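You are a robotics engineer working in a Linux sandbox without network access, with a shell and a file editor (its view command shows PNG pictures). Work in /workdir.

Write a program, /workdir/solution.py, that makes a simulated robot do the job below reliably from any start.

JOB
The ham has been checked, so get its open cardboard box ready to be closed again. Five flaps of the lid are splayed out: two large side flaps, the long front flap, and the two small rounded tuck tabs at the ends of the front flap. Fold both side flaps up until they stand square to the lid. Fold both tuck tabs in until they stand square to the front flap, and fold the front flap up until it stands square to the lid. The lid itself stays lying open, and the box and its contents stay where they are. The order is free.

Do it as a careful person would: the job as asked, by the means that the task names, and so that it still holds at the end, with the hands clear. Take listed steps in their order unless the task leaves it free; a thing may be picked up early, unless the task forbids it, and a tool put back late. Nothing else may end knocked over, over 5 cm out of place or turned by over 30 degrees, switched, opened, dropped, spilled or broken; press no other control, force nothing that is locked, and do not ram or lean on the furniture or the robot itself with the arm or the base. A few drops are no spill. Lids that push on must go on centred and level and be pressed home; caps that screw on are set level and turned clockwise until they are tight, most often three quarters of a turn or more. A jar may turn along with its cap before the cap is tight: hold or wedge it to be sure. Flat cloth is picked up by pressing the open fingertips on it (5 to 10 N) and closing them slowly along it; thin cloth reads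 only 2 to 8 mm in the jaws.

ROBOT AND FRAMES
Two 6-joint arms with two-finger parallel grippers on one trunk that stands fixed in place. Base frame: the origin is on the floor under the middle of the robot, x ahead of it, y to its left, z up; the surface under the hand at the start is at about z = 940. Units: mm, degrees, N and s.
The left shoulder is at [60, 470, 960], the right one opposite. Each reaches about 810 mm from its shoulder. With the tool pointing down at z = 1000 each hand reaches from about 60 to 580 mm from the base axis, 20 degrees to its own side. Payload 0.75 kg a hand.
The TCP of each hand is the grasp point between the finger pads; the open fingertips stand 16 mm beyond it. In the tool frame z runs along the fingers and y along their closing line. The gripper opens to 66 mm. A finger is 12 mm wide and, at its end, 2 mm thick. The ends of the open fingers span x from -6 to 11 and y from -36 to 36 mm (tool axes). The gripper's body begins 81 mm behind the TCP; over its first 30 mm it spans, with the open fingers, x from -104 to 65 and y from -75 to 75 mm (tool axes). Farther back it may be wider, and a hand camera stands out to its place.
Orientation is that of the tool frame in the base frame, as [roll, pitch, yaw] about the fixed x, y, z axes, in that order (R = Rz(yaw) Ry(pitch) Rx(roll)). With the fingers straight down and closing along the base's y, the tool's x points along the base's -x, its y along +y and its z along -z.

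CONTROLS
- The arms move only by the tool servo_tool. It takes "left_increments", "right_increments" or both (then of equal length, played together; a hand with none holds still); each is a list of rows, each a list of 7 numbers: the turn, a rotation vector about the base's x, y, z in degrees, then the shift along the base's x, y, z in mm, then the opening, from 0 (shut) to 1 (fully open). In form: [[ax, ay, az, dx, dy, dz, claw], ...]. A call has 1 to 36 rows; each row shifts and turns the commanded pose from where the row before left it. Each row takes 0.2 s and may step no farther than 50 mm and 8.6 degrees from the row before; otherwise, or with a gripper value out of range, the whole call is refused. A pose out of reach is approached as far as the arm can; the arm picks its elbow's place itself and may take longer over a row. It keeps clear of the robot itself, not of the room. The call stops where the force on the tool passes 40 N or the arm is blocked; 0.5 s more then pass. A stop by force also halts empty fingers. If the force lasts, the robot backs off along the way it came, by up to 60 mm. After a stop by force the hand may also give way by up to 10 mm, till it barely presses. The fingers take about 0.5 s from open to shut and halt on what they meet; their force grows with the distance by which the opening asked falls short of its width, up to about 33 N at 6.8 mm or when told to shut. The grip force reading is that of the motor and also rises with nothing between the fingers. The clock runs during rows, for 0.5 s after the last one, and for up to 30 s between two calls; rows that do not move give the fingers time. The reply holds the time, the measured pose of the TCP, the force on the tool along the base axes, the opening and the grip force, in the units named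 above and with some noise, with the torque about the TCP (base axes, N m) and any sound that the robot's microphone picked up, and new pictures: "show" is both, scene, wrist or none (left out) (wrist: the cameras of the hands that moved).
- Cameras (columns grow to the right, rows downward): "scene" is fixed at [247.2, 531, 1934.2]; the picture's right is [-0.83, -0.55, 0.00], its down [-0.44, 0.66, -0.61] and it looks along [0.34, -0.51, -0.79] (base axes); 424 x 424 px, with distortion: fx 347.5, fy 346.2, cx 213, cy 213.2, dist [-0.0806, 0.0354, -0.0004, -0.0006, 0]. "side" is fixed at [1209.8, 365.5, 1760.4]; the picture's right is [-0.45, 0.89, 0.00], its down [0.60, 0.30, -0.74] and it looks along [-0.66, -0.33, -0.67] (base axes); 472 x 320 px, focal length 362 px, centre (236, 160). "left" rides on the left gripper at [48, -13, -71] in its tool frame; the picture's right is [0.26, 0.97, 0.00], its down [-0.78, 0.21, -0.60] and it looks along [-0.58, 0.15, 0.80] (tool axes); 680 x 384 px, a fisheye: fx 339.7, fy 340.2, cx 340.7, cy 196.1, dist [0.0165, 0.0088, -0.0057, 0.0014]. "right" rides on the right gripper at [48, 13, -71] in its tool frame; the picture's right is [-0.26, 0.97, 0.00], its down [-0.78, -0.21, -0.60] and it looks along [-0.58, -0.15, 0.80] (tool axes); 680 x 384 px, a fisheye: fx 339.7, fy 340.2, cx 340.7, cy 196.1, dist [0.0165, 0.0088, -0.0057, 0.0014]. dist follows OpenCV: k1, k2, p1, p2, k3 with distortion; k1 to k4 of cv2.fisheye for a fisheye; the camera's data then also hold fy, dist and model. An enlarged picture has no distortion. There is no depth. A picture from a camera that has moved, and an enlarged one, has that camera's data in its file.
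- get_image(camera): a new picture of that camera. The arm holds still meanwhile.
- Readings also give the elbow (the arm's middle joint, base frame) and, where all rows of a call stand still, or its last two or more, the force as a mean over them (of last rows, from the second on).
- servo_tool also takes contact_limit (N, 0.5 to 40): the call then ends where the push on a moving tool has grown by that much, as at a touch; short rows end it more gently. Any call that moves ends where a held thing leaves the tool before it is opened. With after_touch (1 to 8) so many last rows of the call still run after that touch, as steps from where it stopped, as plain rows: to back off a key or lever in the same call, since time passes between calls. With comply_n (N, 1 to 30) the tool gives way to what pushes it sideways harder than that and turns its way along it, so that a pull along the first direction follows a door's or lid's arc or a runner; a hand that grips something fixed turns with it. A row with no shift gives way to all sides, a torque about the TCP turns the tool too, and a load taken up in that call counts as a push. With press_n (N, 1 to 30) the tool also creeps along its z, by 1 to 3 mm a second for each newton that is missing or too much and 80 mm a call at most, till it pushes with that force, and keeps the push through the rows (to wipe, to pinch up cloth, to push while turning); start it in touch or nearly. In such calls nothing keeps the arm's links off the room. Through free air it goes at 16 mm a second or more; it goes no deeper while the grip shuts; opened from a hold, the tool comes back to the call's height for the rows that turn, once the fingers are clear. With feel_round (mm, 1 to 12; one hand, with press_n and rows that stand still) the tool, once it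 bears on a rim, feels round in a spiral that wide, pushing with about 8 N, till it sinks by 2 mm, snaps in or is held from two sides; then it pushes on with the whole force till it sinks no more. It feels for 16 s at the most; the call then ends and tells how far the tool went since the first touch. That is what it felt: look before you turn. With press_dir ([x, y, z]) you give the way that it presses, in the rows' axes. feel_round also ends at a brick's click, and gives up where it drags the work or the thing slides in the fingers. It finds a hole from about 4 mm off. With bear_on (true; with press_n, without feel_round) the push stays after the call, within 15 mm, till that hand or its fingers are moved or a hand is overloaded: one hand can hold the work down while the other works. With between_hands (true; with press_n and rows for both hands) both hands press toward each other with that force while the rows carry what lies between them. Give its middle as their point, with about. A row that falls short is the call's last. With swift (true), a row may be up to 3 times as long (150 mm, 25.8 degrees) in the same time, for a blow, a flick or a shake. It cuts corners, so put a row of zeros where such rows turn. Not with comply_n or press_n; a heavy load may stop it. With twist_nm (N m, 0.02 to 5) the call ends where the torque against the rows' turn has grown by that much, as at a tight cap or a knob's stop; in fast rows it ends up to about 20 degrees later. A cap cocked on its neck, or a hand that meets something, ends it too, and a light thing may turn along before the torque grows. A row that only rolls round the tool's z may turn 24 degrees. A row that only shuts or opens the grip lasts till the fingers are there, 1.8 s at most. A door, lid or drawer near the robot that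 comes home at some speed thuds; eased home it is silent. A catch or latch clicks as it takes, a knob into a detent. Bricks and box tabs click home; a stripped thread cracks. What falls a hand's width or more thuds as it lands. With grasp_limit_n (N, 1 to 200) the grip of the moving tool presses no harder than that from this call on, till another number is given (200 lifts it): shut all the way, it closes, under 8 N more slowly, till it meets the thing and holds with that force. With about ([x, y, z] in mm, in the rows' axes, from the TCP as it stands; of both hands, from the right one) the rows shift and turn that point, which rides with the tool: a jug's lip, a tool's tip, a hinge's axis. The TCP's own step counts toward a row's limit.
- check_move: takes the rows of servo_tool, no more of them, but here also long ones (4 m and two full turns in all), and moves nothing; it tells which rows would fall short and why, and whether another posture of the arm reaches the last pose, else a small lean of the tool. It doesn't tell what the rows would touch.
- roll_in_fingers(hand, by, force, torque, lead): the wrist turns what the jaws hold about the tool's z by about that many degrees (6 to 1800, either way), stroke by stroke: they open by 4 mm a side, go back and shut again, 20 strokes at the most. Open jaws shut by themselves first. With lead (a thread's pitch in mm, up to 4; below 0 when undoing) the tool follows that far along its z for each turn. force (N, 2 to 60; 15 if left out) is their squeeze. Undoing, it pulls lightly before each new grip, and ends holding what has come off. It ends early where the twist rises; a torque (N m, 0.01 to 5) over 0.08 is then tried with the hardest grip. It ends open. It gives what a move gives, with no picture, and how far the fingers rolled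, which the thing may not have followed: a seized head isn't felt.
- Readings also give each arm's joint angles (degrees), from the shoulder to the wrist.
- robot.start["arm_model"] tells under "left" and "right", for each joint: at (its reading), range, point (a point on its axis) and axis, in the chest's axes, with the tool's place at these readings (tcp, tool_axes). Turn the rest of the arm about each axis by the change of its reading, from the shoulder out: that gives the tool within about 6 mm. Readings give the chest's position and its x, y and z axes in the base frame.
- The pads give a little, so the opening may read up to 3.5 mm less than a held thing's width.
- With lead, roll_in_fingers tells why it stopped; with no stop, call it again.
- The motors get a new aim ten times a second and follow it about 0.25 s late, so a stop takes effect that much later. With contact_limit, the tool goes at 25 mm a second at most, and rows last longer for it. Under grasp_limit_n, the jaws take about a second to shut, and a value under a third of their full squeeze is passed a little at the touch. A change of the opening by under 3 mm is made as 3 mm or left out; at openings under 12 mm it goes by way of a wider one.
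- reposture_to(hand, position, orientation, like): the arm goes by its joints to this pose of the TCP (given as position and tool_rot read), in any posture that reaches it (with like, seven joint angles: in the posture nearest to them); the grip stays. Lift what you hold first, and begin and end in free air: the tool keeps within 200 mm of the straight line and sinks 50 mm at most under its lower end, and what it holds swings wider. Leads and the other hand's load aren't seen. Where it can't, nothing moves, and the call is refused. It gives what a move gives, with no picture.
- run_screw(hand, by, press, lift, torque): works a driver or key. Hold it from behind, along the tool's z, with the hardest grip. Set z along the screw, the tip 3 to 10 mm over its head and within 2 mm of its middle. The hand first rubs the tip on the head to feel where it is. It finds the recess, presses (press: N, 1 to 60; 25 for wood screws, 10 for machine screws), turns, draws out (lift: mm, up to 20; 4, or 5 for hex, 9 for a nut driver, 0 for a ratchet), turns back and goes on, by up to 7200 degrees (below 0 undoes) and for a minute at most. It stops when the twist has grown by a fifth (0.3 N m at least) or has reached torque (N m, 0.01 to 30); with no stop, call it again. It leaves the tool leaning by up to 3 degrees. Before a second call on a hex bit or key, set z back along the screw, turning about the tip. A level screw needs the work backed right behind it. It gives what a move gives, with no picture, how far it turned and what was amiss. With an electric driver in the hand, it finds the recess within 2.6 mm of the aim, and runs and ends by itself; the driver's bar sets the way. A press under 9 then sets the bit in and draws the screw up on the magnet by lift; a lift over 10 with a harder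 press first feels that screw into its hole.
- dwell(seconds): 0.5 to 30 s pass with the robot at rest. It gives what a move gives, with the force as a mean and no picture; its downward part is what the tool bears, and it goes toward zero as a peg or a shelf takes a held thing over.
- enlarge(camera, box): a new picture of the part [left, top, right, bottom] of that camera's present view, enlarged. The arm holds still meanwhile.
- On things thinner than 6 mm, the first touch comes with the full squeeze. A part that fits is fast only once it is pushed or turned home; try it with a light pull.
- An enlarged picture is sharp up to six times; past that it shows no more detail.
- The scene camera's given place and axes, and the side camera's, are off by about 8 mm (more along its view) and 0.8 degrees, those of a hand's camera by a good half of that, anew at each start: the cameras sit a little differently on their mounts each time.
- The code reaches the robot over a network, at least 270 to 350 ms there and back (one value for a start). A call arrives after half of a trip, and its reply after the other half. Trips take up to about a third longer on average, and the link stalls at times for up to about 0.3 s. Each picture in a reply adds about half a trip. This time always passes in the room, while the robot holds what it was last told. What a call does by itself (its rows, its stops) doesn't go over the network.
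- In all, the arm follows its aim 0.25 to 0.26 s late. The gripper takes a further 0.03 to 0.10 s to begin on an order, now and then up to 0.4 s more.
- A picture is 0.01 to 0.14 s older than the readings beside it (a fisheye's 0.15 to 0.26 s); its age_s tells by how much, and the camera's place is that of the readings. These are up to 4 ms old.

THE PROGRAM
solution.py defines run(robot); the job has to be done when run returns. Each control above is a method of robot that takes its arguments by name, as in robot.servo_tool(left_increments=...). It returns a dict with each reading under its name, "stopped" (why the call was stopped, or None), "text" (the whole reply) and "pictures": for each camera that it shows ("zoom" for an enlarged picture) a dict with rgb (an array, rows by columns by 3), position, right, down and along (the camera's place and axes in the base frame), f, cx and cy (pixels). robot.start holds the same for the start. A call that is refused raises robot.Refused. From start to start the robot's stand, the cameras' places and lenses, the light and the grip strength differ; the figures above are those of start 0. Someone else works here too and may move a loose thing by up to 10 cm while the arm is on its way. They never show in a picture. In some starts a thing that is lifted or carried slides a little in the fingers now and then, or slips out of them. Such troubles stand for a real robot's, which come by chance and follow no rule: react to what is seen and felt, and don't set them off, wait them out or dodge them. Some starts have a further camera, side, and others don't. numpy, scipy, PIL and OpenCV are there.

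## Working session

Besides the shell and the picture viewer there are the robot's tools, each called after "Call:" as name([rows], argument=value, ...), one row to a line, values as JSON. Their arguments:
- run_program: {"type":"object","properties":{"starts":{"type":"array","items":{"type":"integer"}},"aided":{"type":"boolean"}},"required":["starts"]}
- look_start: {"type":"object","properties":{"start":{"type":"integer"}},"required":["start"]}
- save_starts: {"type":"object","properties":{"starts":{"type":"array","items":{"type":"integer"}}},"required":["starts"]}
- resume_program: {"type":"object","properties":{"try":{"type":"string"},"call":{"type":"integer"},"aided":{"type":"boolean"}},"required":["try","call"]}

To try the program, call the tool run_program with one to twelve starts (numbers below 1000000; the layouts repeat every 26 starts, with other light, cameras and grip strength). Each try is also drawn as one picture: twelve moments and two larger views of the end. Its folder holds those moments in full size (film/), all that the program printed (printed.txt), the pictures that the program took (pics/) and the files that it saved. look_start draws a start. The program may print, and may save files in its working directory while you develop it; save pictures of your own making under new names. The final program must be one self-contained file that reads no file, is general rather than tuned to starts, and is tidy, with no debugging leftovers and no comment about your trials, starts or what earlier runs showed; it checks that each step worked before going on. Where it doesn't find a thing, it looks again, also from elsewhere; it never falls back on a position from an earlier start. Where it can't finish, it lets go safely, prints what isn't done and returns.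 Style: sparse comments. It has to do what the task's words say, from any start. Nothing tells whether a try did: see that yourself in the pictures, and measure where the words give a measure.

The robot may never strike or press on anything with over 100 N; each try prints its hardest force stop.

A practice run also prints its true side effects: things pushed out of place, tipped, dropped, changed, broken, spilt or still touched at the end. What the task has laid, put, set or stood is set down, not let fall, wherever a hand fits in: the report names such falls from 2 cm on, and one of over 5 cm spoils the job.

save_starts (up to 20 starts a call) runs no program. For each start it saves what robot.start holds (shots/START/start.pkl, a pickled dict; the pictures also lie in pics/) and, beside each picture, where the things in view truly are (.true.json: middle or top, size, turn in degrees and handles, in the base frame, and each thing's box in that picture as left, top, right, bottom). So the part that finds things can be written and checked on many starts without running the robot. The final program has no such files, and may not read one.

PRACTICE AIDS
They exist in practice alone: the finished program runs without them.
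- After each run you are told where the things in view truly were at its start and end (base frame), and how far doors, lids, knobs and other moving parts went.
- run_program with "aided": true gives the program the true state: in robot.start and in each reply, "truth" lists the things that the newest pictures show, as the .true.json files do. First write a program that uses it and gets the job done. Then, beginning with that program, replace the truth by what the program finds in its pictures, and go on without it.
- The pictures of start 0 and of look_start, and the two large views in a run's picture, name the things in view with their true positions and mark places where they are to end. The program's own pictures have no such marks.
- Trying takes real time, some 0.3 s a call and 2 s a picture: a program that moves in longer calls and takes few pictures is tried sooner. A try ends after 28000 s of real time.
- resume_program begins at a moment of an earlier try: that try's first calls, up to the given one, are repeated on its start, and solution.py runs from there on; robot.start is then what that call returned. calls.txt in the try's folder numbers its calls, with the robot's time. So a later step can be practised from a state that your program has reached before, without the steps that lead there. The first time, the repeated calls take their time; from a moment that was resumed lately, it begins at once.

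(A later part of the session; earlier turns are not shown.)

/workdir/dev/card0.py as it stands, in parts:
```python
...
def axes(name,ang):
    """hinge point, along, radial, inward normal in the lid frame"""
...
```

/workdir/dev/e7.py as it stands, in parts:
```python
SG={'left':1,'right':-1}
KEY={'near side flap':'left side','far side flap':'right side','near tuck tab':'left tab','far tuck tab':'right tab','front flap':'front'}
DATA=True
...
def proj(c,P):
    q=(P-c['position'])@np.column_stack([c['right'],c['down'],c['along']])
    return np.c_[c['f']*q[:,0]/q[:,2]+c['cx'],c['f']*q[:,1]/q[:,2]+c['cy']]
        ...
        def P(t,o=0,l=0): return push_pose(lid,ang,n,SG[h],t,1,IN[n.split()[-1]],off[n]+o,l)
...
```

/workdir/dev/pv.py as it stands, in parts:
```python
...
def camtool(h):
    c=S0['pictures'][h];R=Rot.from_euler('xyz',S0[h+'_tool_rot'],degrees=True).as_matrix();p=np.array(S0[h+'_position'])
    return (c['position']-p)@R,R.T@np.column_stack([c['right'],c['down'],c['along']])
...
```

View /workdir/tmp/b.png

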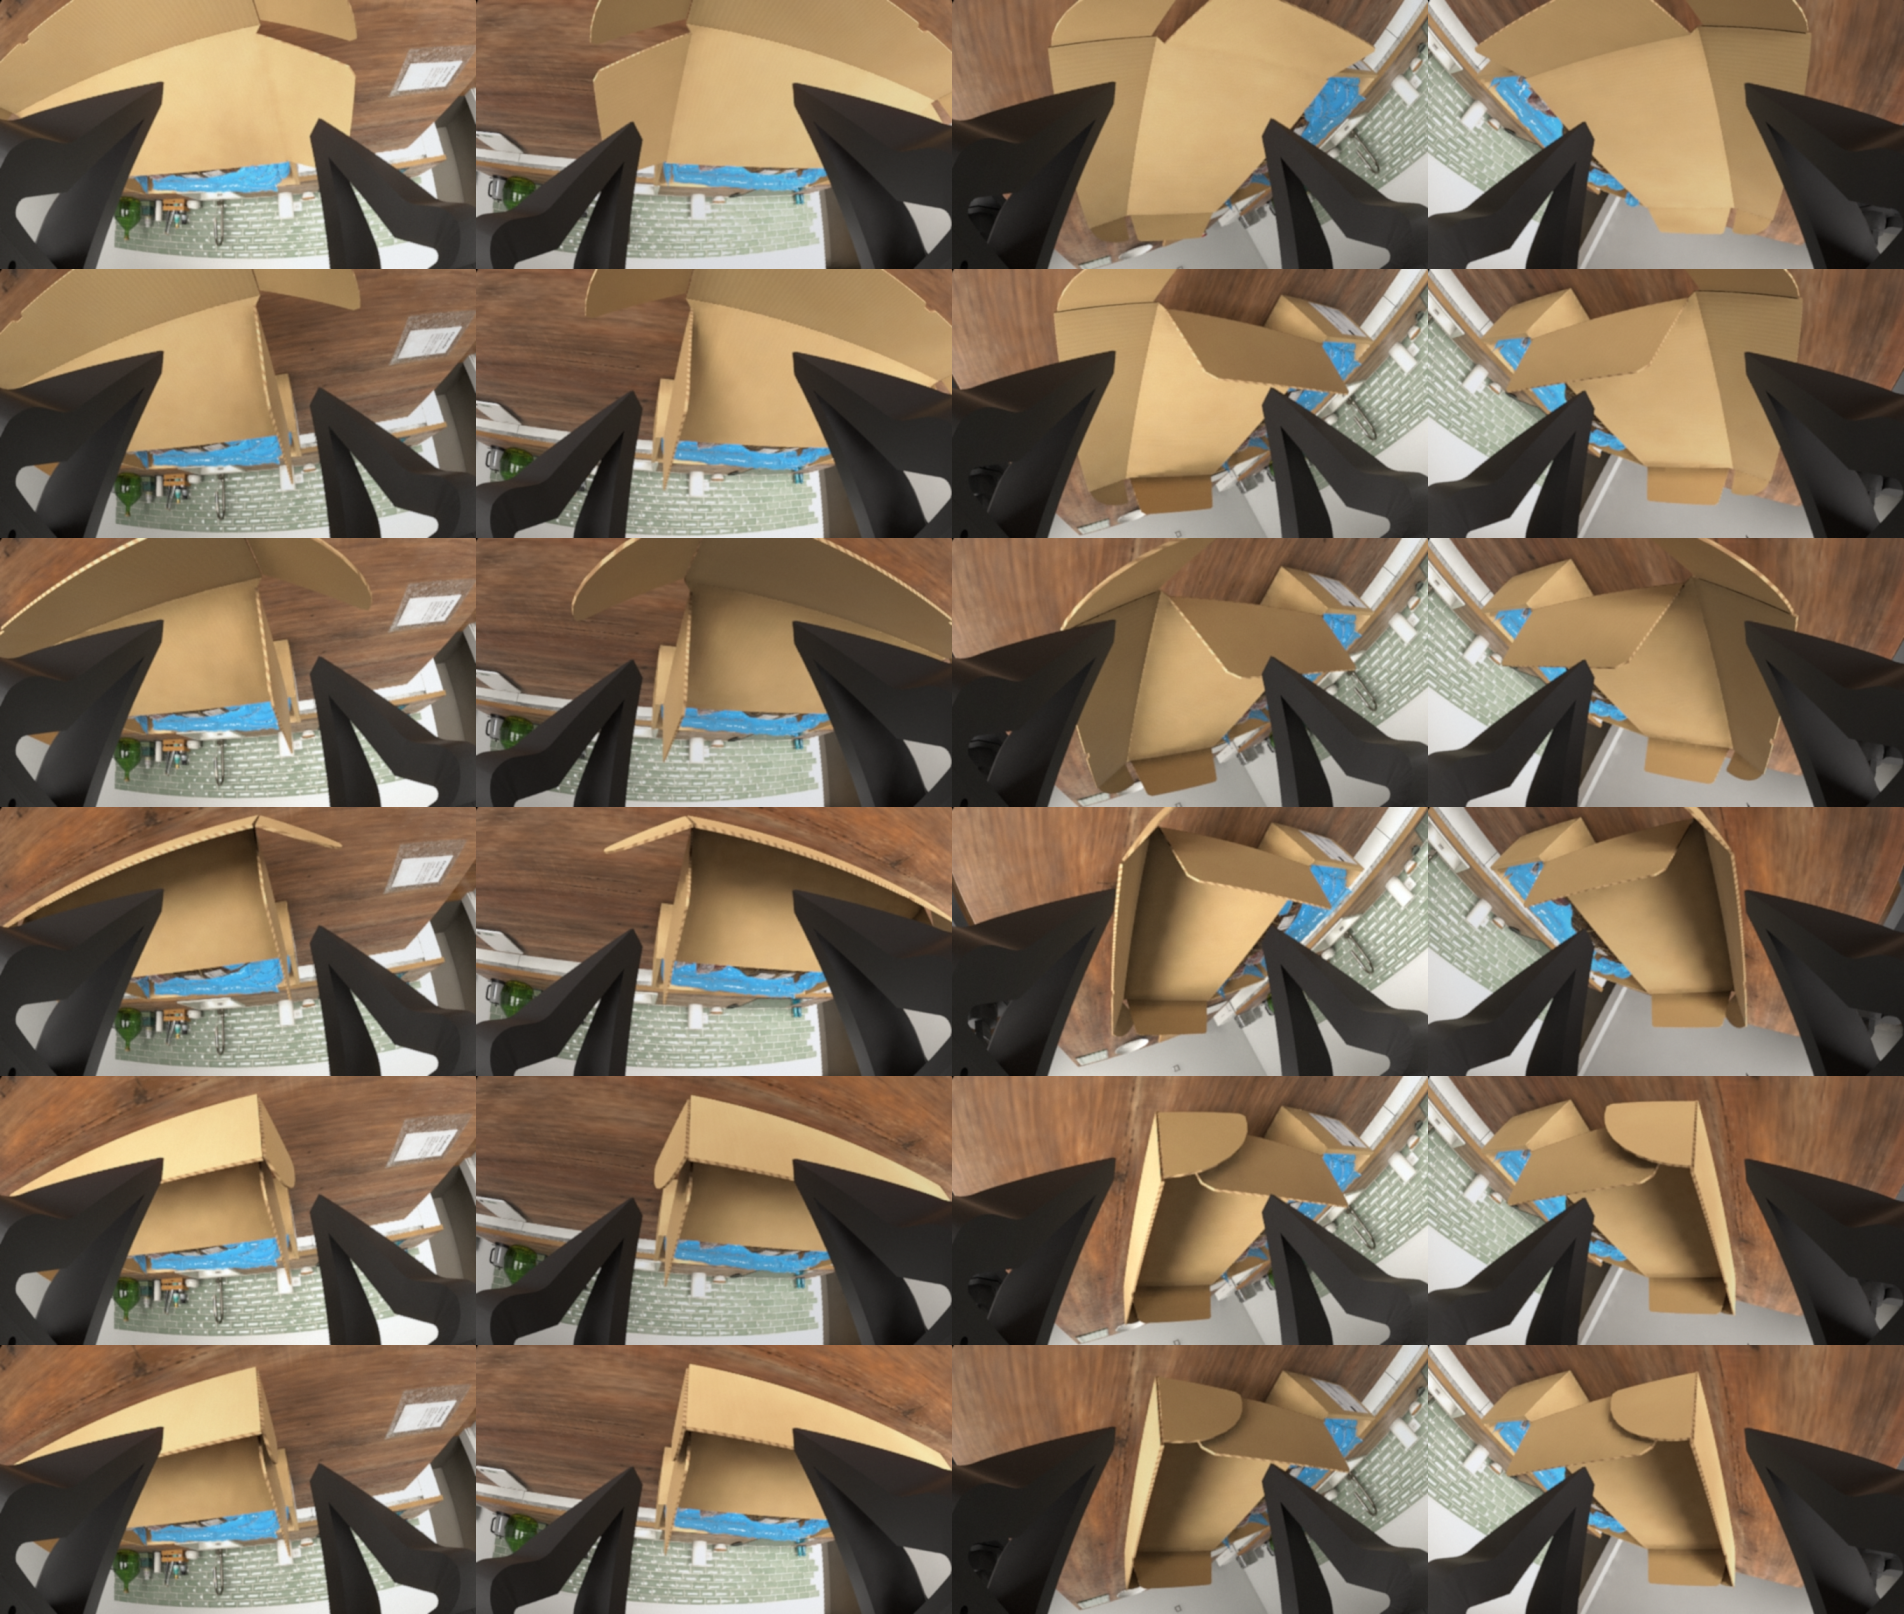

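```bash
cd /workdir/dev; cat > see.py <<'E'
import cv2
import numpy as np
from scipy.spatial.transform import Rotation

# The lid's frame: origin in the middle of the front flap's crease, U toward the
# box, V along that crease to the left, N out of the lid's inner face.
# A flap's angle is 0 where it stands square and positive where it splays out.
U, V, N = np.eye(3)
HANDS = {'left': 1, 'right': -1}
FLAPS = ['left side', 'right side', 'left tab', 'right tab', 'front']
PANELS = FLAPS + ['lid']
THICKNESS = 3.0
LID_DEPTH = 312.3
SIDE_CREASE, TAB_CREASE = 299.0, 310.5
TABLE_TO_RIM = 145.0
SPLAYED = [60.0, 60.0, 60.0, 60.0, 69.0]
LID_SLOPE = 16.8
OUTLINES = {
    'side': np.array([(12, 0), (42, 121), (53, 128), (276, 128), (283.5, 122), (303.6, 0)]),
    'tab': np.array([(8.8, 0), (9.6, 110), (17, 117), (35, 113.6), (57, 106.6), (75.8, 96.3),
                     (92.1, 82.9), (106.4, 66.6), (117.9, 46.2), (125.2, 24.4), (128.2, 0)]),
    'front': np.array([(-310.0, 0), (-310, 132), (310, 132), (310, 0)]),
    'lid': np.array([(0.0, -300), (0, 300), (311, 300), (311, -300)]),
}
# State of the card: the lid hinge's middle, the box's yaw, the lid's slope, the flaps' angles.
PLACE, SLOPE, ANGLES = slice(0, 4), 4, slice(5, 10)


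def kind(name):
    return name.split()[-1]


def unit(v):
    v = np.asarray(v, float)
    return v / (np.linalg.norm(v, axis=-1, keepdims=True) + 1e-9)


def dot(a, b):
    return (a * b).sum(-1)


def lid_frame(state):
    y, s = np.radians(state[3:5])
    u = np.array([np.cos(y) * np.cos(s), np.sin(y) * np.cos(s), np.sin(s)])
    v = np.array([-np.sin(y), np.cos(y), 0])
    n = np.array([-np.cos(y) * np.sin(s), -np.sin(y) * np.sin(s), np.cos(s)])
    return state[:3] - LID_DEPTH * u, np.array([u, v, n])


def panel_frames(state):
    """For each panel: a point of its crease, the crease's way, the way across the panel, its inner normal."""
    def flap(point, along, out, up, angle):
        s, c = np.sin(np.radians(angle)), np.cos(np.radians(angle))
        return [point, along, out * s + up * c, up * s - out * c]
    origin, (u, v, n) = lid_frame(state)
    angles = state[ANGLES]
    front = flap(origin, v, -u, n, angles[4])
    sides = [flap(origin + s * SIDE_CREASE * v, u, s * v, n, a) for s, a in zip((1, -1), angles[0:2])]
    tabs = [flap(origin + s * TAB_CREASE * v, front[2], s * v, front[3], a) for s, a in zip((1, -1), angles[2:4])]
    return np.array(sides + tabs + [front, [origin, u, v, n]])


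def edge_samples(spacing=7.0):
    """Rows of: panel, place (2), outward normal (2), the panel it is creased to or -1."""
    rows = []
    for k, name in enumerate(PANELS):
        corners = OUTLINES[kind(name)]
        for i, (a, b) in enumerate(zip(corners, np.roll(corners, -1, 0))):
            creased = k < 5 and i == len(corners) - 1
            if (name == 'front' and i in (0, 2)) or (name == 'lid' and i != 2):
                continue
            n = max(1, round(np.linalg.norm(b - a) / spacing))
            tx, ty = unit(b - a)
            parent = (4 if kind(name) == 'tab' else 5) if creased else -1
            rows += [(k, *(a + (b - a) * (j + 0.5) / n), -ty, tx, parent) for j in range(n)]
    return np.array(rows)


SAMPLES = edge_samples()
OWNER, PARENT = SAMPLES[:, 0].astype(int), SAMPLES[:, 5].astype(int)
BORDERS = []
for _name in PANELS:
    _c = OUTLINES[kind(_name)]
    _n = unit(np.roll(_c, -1, 0) - _c)[:, ::-1] * (-1, 1)
    BORDERS.append((_n, dot(_n, _c)))


def edge_points(frames, eye, which):
    """Where the samples' edges show from the eye, their tangents, their outward normals, half the rim that shows."""
    row, f, parent = SAMPLES[which], frames[OWNER[which]], PARENT[which]
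    point = f[:, 0] + f[:, 1] * row[:, 1:2] + f[:, 2] * row[:, 2:3]
    outward = f[:, 1] * row[:, 3:4] + f[:, 2] * row[:, 4:5]
    tangent = f[:, 1] * row[:, 4:5] - f[:, 2] * row[:, 3:4]
    sight = unit(eye - point)
    facing, rim = dot(sight, f[:, 3]), dot(sight, outward)
    shift = f[:, 3] * (np.sign(facing) * (rim < 0))[:, None]
    other = frames[parent, 3]
    inside = np.where((facing > 0) & (dot(sight, other) > 0), 1, -1)
    corner = (f[:, 3] + other) * (inside / (1 + dot(f[:, 3], other)))[:, None]
    point = point + THICKNESS / 2 * np.where(parent[:, None] < 0, shift, corner)
    return point, tangent, outward, THICKNESS / 2 * np.where(parent < 0, np.maximum(rim, 0), 0.6)


def card_depths(frames, eye, points):
    """For each panel and point: how far beyond the point its line of sight meets the panel, or nan."""
    depths = np.full((len(PANELS), len(points)), np.nan)
    rays = points - eye
    for k, (origin, along, across, normal) in enumerate(frames):
        t = (origin - eye) @ normal / (rays @ normal + 1e-9)
        hit = (eye - origin + rays * t[:, None]) @ np.array([along, across]).T
        on = (t > 0) & (hit @ BORDERS[k][0].T < BORDERS[k][1]).all(1)
        depths[k, on] = t[on] - 1
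    return depths * np.linalg.norm(rays, axis=1)


class Picture:
    """A picture, with its camera's pose corrected by a fix: a turn (degrees) and a shift (mm)."""

    def __init__(self, data, camera, readings):
        self.data, self.camera = data, camera
        self.axes = np.array([data['right'], data['down'], data['along']], float)
        self.height, self.width = data['rgb'].shape[:2]
        r, g, b = np.moveaxis(np.log(data['rgb'].astype(np.float32) + 15), 2, 0)
        cardness = np.clip(np.minimum(2 * g - r - b, r - b - 0.15), -0.2, 0.4)
        self.planes = np.dstack([(r + g + b) / 3, cardness])
        self.slopes = {}
        self.free = self.free_of_robot(readings)

    def eye(self, fix):
        return np.array(self.data['position']) + fix[3:]

    def project(self, points, fix=np.zeros(6)):
        d = self.data
        q = (points - self.eye(fix)) @ cv2.Rodrigues(np.radians(fix[:3]))[0] @ self.axes.T
        if d.get('model') == 'fisheye':
            r = np.hypot(q[..., 0], q[..., 1]) + 1e-9
            t = np.minimum(np.arctan2(r, q[..., 2]), 1.5)
            xy = q[..., :2] * (t * np.polyval([*d['dist'][3::-1], 1], t * t) / r)[..., None]
        else:
            xy = q[..., :2] / np.maximum(q[..., 2:], 1)
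            if 'dist' in d:
                k1, k2, _, _, k3 = d['dist']
                xy = xy * np.polyval([k3, k2, k1, 1], np.minimum(dot(xy, xy), 1.5))[..., None]
        return xy * (d['f'], d.get('fy', d['f'])) + (d['cx'], d['cy'])

    def free_of_robot(self, readings):
        free = np.zeros((self.height, self.width), np.uint8)
        free[3:-3, 3:-3] = 1
        for hand in HANDS:
            tcp, tool = tool_pose(readings, hand)
            if hand == self.camera:
                near = np.zeros_like(free)
                for s in (1, -1):
                    finger = [(x * w, s * y, z) for z, w, out in ((20, 12, 42), (-52, 36, 62))
                              for x in (1, -1) for y in (27, out)]
                    hull = cv2.convexHull(np.int32(self.project(tcp + np.array(finger) @ tool.T)))
                    cv2.fillConvexPoly(near, hull, 1)
                grey = (cv2.blur(self.planes[..., 1], (3, 3)) < -0.05) & (self.planes[..., 0] < np.log(130))
                finger = cv2.morphologyEx(np.uint8(grey) & near, cv2.MORPH_OPEN, np.ones((3, 3)))
                free[cv2.dilate(finger, np.ones((13, 13))) > 0] = 0
                continue
            wrist = tcp - 200 * tool[:, 2]
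            for a, b, radius in ((tcp, tcp - 80 * tool[:, 2], 55), (tcp - 90 * tool[:, 2], wrist, 85),
                                 (wrist, np.array(readings[hand + '_elbow']), 50)):
                for centre in np.linspace(a, b, 8):
                    depth = (centre - self.data['position']) @ self.axes[2]
                    if depth > 150:
                        size = self.data['f'] * radius / np.linalg.norm(centre - self.data['position'])
                        cv2.circle(free, tuple(map(int, self.project(centre))), int(size), 0, -1)
        return free

    def shows(self, px):
        x, y = np.int32(np.clip(px, 0, (self.width - 1, self.height - 1))).T
        return self.free[y, x].T > 0

    def contrast(self, px, normal, blur):
        """The steps in brightness and in cardness across edges with these normals."""
        if blur not in self.slopes:
            soft = cv2.GaussianBlur(self.planes, (0, 0), blur)
            self.slopes[blur] = np.dstack(np.gradient(soft, axis=(1, 0))) * np.float32(2.5 * np.hypot(blur, 1))
        flat = np.float32(px).reshape(-1, px.shape[-2], 2)
        g = cv2.remap(self.slopes[blur], flat, None, cv2.INTER_LINEAR).reshape(*px.shape[:-1], 4)
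        return g[..., :2] * normal[..., :1] + g[..., 2:] * normal[..., 1:]


def tool_pose(readings, hand):
    turn = Rotation.from_euler('xyz', readings[hand + '_tool_rot'], degrees=True)
    return np.array(readings[hand + '_position'], float), turn.as_matrix()


class Edges:
    """The card's edges that should show in a picture."""

    def __init__(self, picture, fix, state, panels=range(6)):
        frames, eye = panel_frames(state), picture.eye(fix)
        which = np.flatnonzero(np.isin(OWNER, panels))
        point, tangent, outward, rim = edge_points(frames, eye, which)
        px = picture.project(point, fix)
        depths = card_depths(frames, eye, point)
        depths[OWNER[which], np.arange(len(which))] = np.nan
        seen = picture.shows(px) & ~(depths < -5).any(0)
        self.which, point, tangent, outward, rim, self.px = (a[seen] for a in (which, point, tangent, outward, rim, px))
        sight = unit(point - eye)
        aside = unit(np.cross(sight, tangent))
        aside *= np.where(dot(aside, outward) < 0, -1, 1)[:, None]
        step = picture.project(point + tangent, fix) - self.px
        move = picture.project(point + aside, fix) - self.px
        self.normal = unit(step)[:, ::-1] * (1, -1)
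        self.normal *= np.sign(dot(self.normal, move))[:, None]
        self.point, self.rim = point, rim * dot(self.normal, move)
        self.length = np.minimum(np.linalg.norm(step, axis=1), 1)
        self.outer = np.isnan(card_depths(frames, eye, point + 5 * aside)).all(0)

    def evidence(self, picture, px, blur):
        """How much the picture speaks for an edge at each of these places, from 0 to 1."""
        light, card = np.moveaxis(picture.contrast(px, self.normal, blur), -1, 0)
        inner = light ** 2 / (light ** 2 + 0.08 ** 2)
        outer = 0.3 * inner + 0.7 * np.tanh(np.maximum(-card, 0) / 0.1)
        return np.where(self.outer, outer, 0.6 * inner) * picture.shows(px)

    def measure(self, picture, reach):
        """The nearest strong edge along each normal: its distance in px, and its strength from 0 to 1."""
        offsets = np.arange(-2 * reach - 3, 2 * reach + 3.1, 0.5)
        normal = self.normal[:, None]
        across = self.px[:, None] + offsets[:, None] * normal
        light, card = np.moveaxis(np.mean([picture.contrast(across + t * normal[..., ::-1] * (1, -1), normal, 0.7)
                                           for t in (-3, -1.5, 0, 1.5, 3)], 0), -1, 0)
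        outer = self.outer[:, None]
        energy = light ** 2 * np.where(outer & (card > 0), 0.15, 1) + outer * (2 * np.minimum(card, 0)) ** 2
        peak = offsets[(energy ** 0.5 * np.exp(-0.5 * (offsets / (reach + self.rim[:, None])) ** 2)).argmax(1)]
        for _ in range(2):
            weight = energy * np.exp(-0.5 * ((offsets - peak[:, None]) / (1.2 + self.rim[:, None])) ** 2) + 1e-12
            peak = weight @ offsets / weight.sum(1)
        power = weight.max(1)
        return peak, power / (power + 0.06 ** 2)


def fit(pictures, state, fixes, priors, reaches):
    """Least squares over the state and the cameras' fixes. priors: (values, spreads) for the state and by camera."""
    keys = list(fixes)
    x = np.concatenate([state] + [fixes[k] for k in keys])
    mean, spread = (np.concatenate([priors[k][i] for k in ['state'] + keys]) for i in (0, 1))
    for reach in reaches:
        rows, found = [], np.zeros((2, len(PANELS)))
        nudged = [panel_frames(x[:10] + d) for d in 0.01 * np.eye(10)]
        for key, picture in pictures:
            own = 10 + 6 * keys.index(key) + np.arange(6)
            fix = x[own]
            edges = Edges(picture, fix, x[:10])
            if len(edges.which) < 3:
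                continue
            offset, strength = edges.measure(picture, reach)
            row = SAMPLES[edges.which]
            places = np.c_[np.ones(len(row)), row[:, 1:3]][:, :, None]
            moves = (np.array(nudged) - panel_frames(x[:10]))[:, OWNER[edges.which], :3]
            px = [*picture.project(edges.point + (moves * places).sum(2), fix)]
            px += [picture.project(edges.point, fix + d) for d in 0.01 * np.eye(6)]
            jacobian = np.zeros((len(row), len(x)))
            jacobian[:, np.r_[:10, own]] = dot(np.array(px) - edges.px, edges.normal).T / 0.01
            noise = np.hypot(0.7, edges.rim)
            rows.append((jacobian, offset, noise, strength * edges.length / 4))
            for i, hits in enumerate((1, strength * (abs(offset) < noise + 1))):
                found[i] += np.bincount(OWNER[edges.which], edges.length * hits, len(PANELS))
        if not rows:
            break
        jacobian, offset, noise, weight = map(np.concatenate, zip(*rows))
        step = np.zeros(len(x))
        for _ in range(4):
            w = weight / noise ** 2 / (1 + ((offset - jacobian @ step) / (noise + 0.6 * reach)) ** 2) ** 2
            normal = jacobian.T @ (jacobian * w[:, None]) + np.diag(spread ** -2.0)
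            step = np.linalg.solve(normal, jacobian.T @ (w * offset) + (mean - x) / spread ** 2)
        x = x + step
    doubt = np.sqrt(np.diag(np.linalg.inv(normal)))[:10]
    return x[:10], dict(zip(keys, x[10:].reshape(-1, 6))), doubt, found[1] / (found[0] + 3)


def aim(picture, fix, state, panels=range(6), span=8):
    """Searches the turn of a hand camera that lays the card's edges on the picture's."""
    for span, step, blur in ((span, 1.0, 3.5), (1.5, 0.5, 1.8)):
        edges = Edges(picture, fix, state, panels)
        if len(edges.which) < 10:
            break
        grid = np.arange(-span, span + 0.01, step)
        turns = np.stack(np.meshgrid(grid, grid, grid[::2]), -1).reshape(-1, 3) @ picture.axes
        flow = np.array([picture.project(edges.point, fix + d) - edges.px for d in np.eye(6)[:3]])
        score = edges.evidence(picture, edges.px + np.tensordot(turns, flow, 1), blur) @ edges.length
        fix = fix + np.r_[turns[score.argmax()], 0, 0, 0]
    return fix
E
cat > dr.py <<'E'
import pickle,sys
from see import *
def draw(pic,fix,state,z=1):
    im=cv2.resize(pic.data['rgb'][:,:,::-1].copy(),None,fx=z,fy=z,interpolation=cv2.INTER_CUBIC)
    m=cv2.resize(pic.free,None,fx=z,fy=z,interpolation=cv2.INTER_NEAREST)==0;im[m]=im[m]//2+np.uint8([60,0,60])
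    e=Edges(pic,fix,state)
    for p,o in zip(e.px,e.outer): cv2.circle(im,tuple(np.int32(((p+.5)*z-.5)*16)),20,(0,255,0) if o else (0,0,255),-1,cv2.LINE_AA,4)
    return im
def sheet(ims,n,path='/workdir/tmp/a.png'):
    h=max(i.shape[0] for i in ims);w=max(i.shape[1] for i in ims)
    ims=[np.pad(i,((0,h-i.shape[0]),(0,w-i.shape[1]),(0,0))) for i in ims];ims+=[ims[0]*0]*(-len(ims)%n)
    cv2.imwrite(path,np.vstack([np.hstack(ims[i:i+n]) for i in range(0,len(ims),n)]))
def truestate(D,L):
    O,R=D['looks'][0]['lid']
    return np.r_[O+R[:,0]*312.3,0,L['ang']['lid']-180,[L['ang'][n] for n in FLAPS]]
def pics(L):
    out=[]
    for n,c,rd in L['pics']:
        cam=n.split('_')[0].rstrip('01');out.append((n.split('_')[0],Picture(c,cam,rd)))
    return out
E
cat > t1.py <<'E'
from dr import *
import time
np.set_printoptions(precision=1,suppress=True,linewidth=200)
D=pickle.load(open(sys.argv[1]+'/data.pkl','rb'));show=int(sys.argv[2])
fixes={}
for k,L in enumerate(D['looks']):
    t=time.time();P=pics(L);st=truestate(D,L)
    pri={'state':(st,np.array([.1,.1,.1,.01,.01]+[.01]*5))}
    for key,p in P:
        fixes[key]=aim(p,fixes.get(key,np.zeros(6)),st,span=8 if p.camera in HANDS else 2)
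        pri[key]=(np.zeros(6),np.array([3,3,3,6,6,6.]) if p.camera in HANDS else np.array([.8,.8,.8,8,8,8]))
    s,fixes,d,f=fit(P,st,fixes,pri,[6,4,3,2,1.5,1,1])
    print(k,st[4:],' '.join(f'{a} {b}' for a,b in fixes.items()))
    if k==show: sheet([draw(p,fixes[key],s,1.5) for key,p in P[:4]],2);sheet([draw(p,fixes[key],s,2) for key,p in P[4:]],2,'/workdir/tmp/b.png')
    pri['state']=(st,np.array([.1,.1,.1,.01,5]+[10.]*5))
    s,_,d,f=fit(P,st,fixes,pri,[2,1.5,1,1]);print('    err',(s-st)[4:],'doubt',np.round(d[4:]*10,1),'found',f*10,round(time.time()-t,1))
E
python3 t1.py ../runs/012_start7 0
```

```text
0 [16.8 60.1 60.1 60.  60.  69.2] left1 [ 3.   0.4 -2.3  0.2 -1.  -2.4] right1 [-0.2  1.1  1.7  0.5  0.9 -3.8] left0 [ 2.4 -0.2 -2.4  3.6 -0.1 -1.8] right0 [-0.   0.8  2.2  4.4 -0.9 -5.8] scene [ 0.4 -0.3  0.1 -7.7  1.8  4.7] side [ 0.2 -0.  -0.3  1.8 -4.1 -1.2]
    err [-0.2  0.2  0.3  0.2 -0.4 -0.1] doubt [2.6 2.5 1.9 3.7 3.4 2.1] found [6.5 8.5 9.2 9.  9.  9.3] 1.1
1 [15.8 14.9 15.5 60.1 60.1 69.2] left1 [ 3.2  0.4 -2.1 -0.8 -2.6 -2. ] right1 [-0.3  1.   1.5  0.2  1.7 -5.5] left0 [ 2.3 -0.4 -2.5  3.6  0.3 -3.2] right0 [ 0.1  0.7  2.3  4.4 -1.6 -6.6] scene [ 0.4 -0.3  0.1 -8.   1.   4. ] side [ 0.3 -0.  -0.4  1.9 -4.5 -1. ]
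    err [-0.4  0.2  0.2  0.6  0.1 -0.3] doubt [2.6 2.3 1.8 3.8 3.4 2.3] found [8.8 8.6 8.7 8.7 8.9 9.4] 0.8
2 [15.9  0.8  0.  60.2 60.2 69.2] left1 [ 3.3  0.4 -2.  -1.3 -3.  -2. ] right1 [ 0.2  0.9  2.1  2.7 -3.3 -8. ] left0 [ 2.4 -0.6 -2.5  2.2  0.5 -2.7] right0 [ 0.   0.5  2.3  3.3 -1.7 -6.8] scene [ 0.5 -0.3  0.1 -8.7  0.5  3.8] side [ 0.3 -0.  -0.4  1.5 -4.9 -1. ]
    err [-0.4  0.1  0.4  0.1  0.3 -0. ] doubt [2.6 2.3 1.9 3.6 3.5 2.3] found [7.9 8.5 9.2 8.8 9.  9.3] 0.8
3 [ 9.   0.8  0.  60.2 60.2 55.4] left1 [ 2.6  1.  -2.5  1.9  1.6  0.6] right1 [ 0.3  1.4  2.3  0.8 -4.4 -2.4] left0 [ 2.5 -0.2 -2.4  2.   0.9  1.2] right0 [-0.   0.9  2.3  4.3 -2.7 -2.9] scene [ 0.5 -0.2  0.1 -7.   0.7  2.8] side [ 0.   0.3 -0.4  5.2 -4.6  4.8]
    err [ 0.   0.2  0.3  0.4  0.2 -0.3] doubt [2.6 2.1 1.8 2.4 2.5 1.7] found [8.7 9.2 9.1 9.2 8.8 9. ] 0.7
4 [ 8.   0.8  0.  60.3 60.3 13.6] left1 [ 3.   0.3 -2.4  2.6  0.4 -3.3] right1 [-0.1  1.3  2.   2.5 -1.2 -3.7] left0 [ 2.5 -1.  -2.5  2.3  1.4 -3.6] right0 [-0.2  0.6  2.5  4.6 -2.3 -4.8] scene [ 0.5 -0.3  0.1 -8.8  0.5  3.9] side [ 0.   0.2 -0.3  4.7 -3.7  4.4]
    err [ 0.1 -0.1  0.1  0.4  0.1 -1.3] doubt [2.6 2.4 2.  3.3 2.6 1.5] found [8.3 8.9 8.8 9.2 9.2 9.5] 0.7
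5 [18.   0.8  0.  60.3 60.3 15. ] left1 [  3.3  -0.5  -2.1   1.5  -3.6 -11.3] right1 [  0.    0.2   2.2   3.9  -1.9 -15.5] left0 [ 2.5  0.5 -2.5  6.4  1.   4.6] right0 [-0.2  1.5  2.5  7.6 -2.6 -1.5] scene [ 0.5  0.   0.1 -4.7  0.3  2. ] side [ 0.3  0.1 -0.4  3.5 -4.4 -1.5]
    err [-0.1  0.4  0.   0.4  0.1 -0.7] doubt [2.6 2.4 2.  3.7 2.8 1.6] found [8.2 8.5 9.  9.  9.7 9.7] 0.8
6 [17.3  0.8  0.  60.3 60.3  0. ] left1 [ 3.2  0.2 -2.5  1.8  0.5 -3.9] right1 [ 0.   1.1  2.   2.8 -2.5 -5.1] left0 [ 2.5 -1.2 -2.5  1.3  0.7 -4.7] right0 [ 0.   0.1  2.2  2.8 -1.5 -7.7] scene [ 0.5 -0.2  0.1 -6.7  0.1  2.9] side [ 0.4 -0.1 -0.3  1.4 -3.3 -4.4]
    err [-0.2  0.2  0.   0.7  0.2 -1.1] doubt [2.6 2.3 1.9 3.5 2.7 1.4] found [8.1 8.4 9.4 9.3 9.3 9.6] 0.7
7 [17.3  0.8  0.  12.  13.5  0. ] left1 [ 3.2  0.1 -2.2  1.2 -2.  -5.7] right1 [ 0.2  0.9  2.1  4.1 -3.  -9.8] left0 [ 2.5 -0.4 -2.5  3.3  0.5  0.2] right0 [-0.   0.7  2.3  4.8 -1.1 -4.6] scene [ 0.6 -0.1  0.  -7.4 -0.7  0.6] side [ 0.2 -0.1 -0.4  0.3 -3.6 -1.1]
    err [-0.2  0.4  0.   0.3  0.3 -1.1] doubt [2.6 2.4 1.9 3.1 2.5 1.5] found [8.3 8.6 8.3 9.  9.4 9.4] 0.7
8 [17.2  0.8  0.  -0.1 -0.1  0. ] left1 [ 3.1  0.2 -2.2  1.2 -2.  -4.9] right1 [ 0.2  1.   2.1  3.9 -3.  -8.9] left0 [ 2.6 -0.4 -2.5  3.6  0.6  0.7] right0 [ 0.   1.   2.3  5.9 -1.4 -3.4] scene [ 0.6 -0.   0.  -6.6 -0.6  0.6] side [ 0.3 -0.  -0.4  0.4 -4.1 -1.1]
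    err [-0.1  0.5 -0.2  0.3  0.1 -1.2] doubt [2.6 2.4 2.  3.2 2.5 1.5] found [8.4 8.3 7.5 7.9 9.3 9.5] 0.7
```

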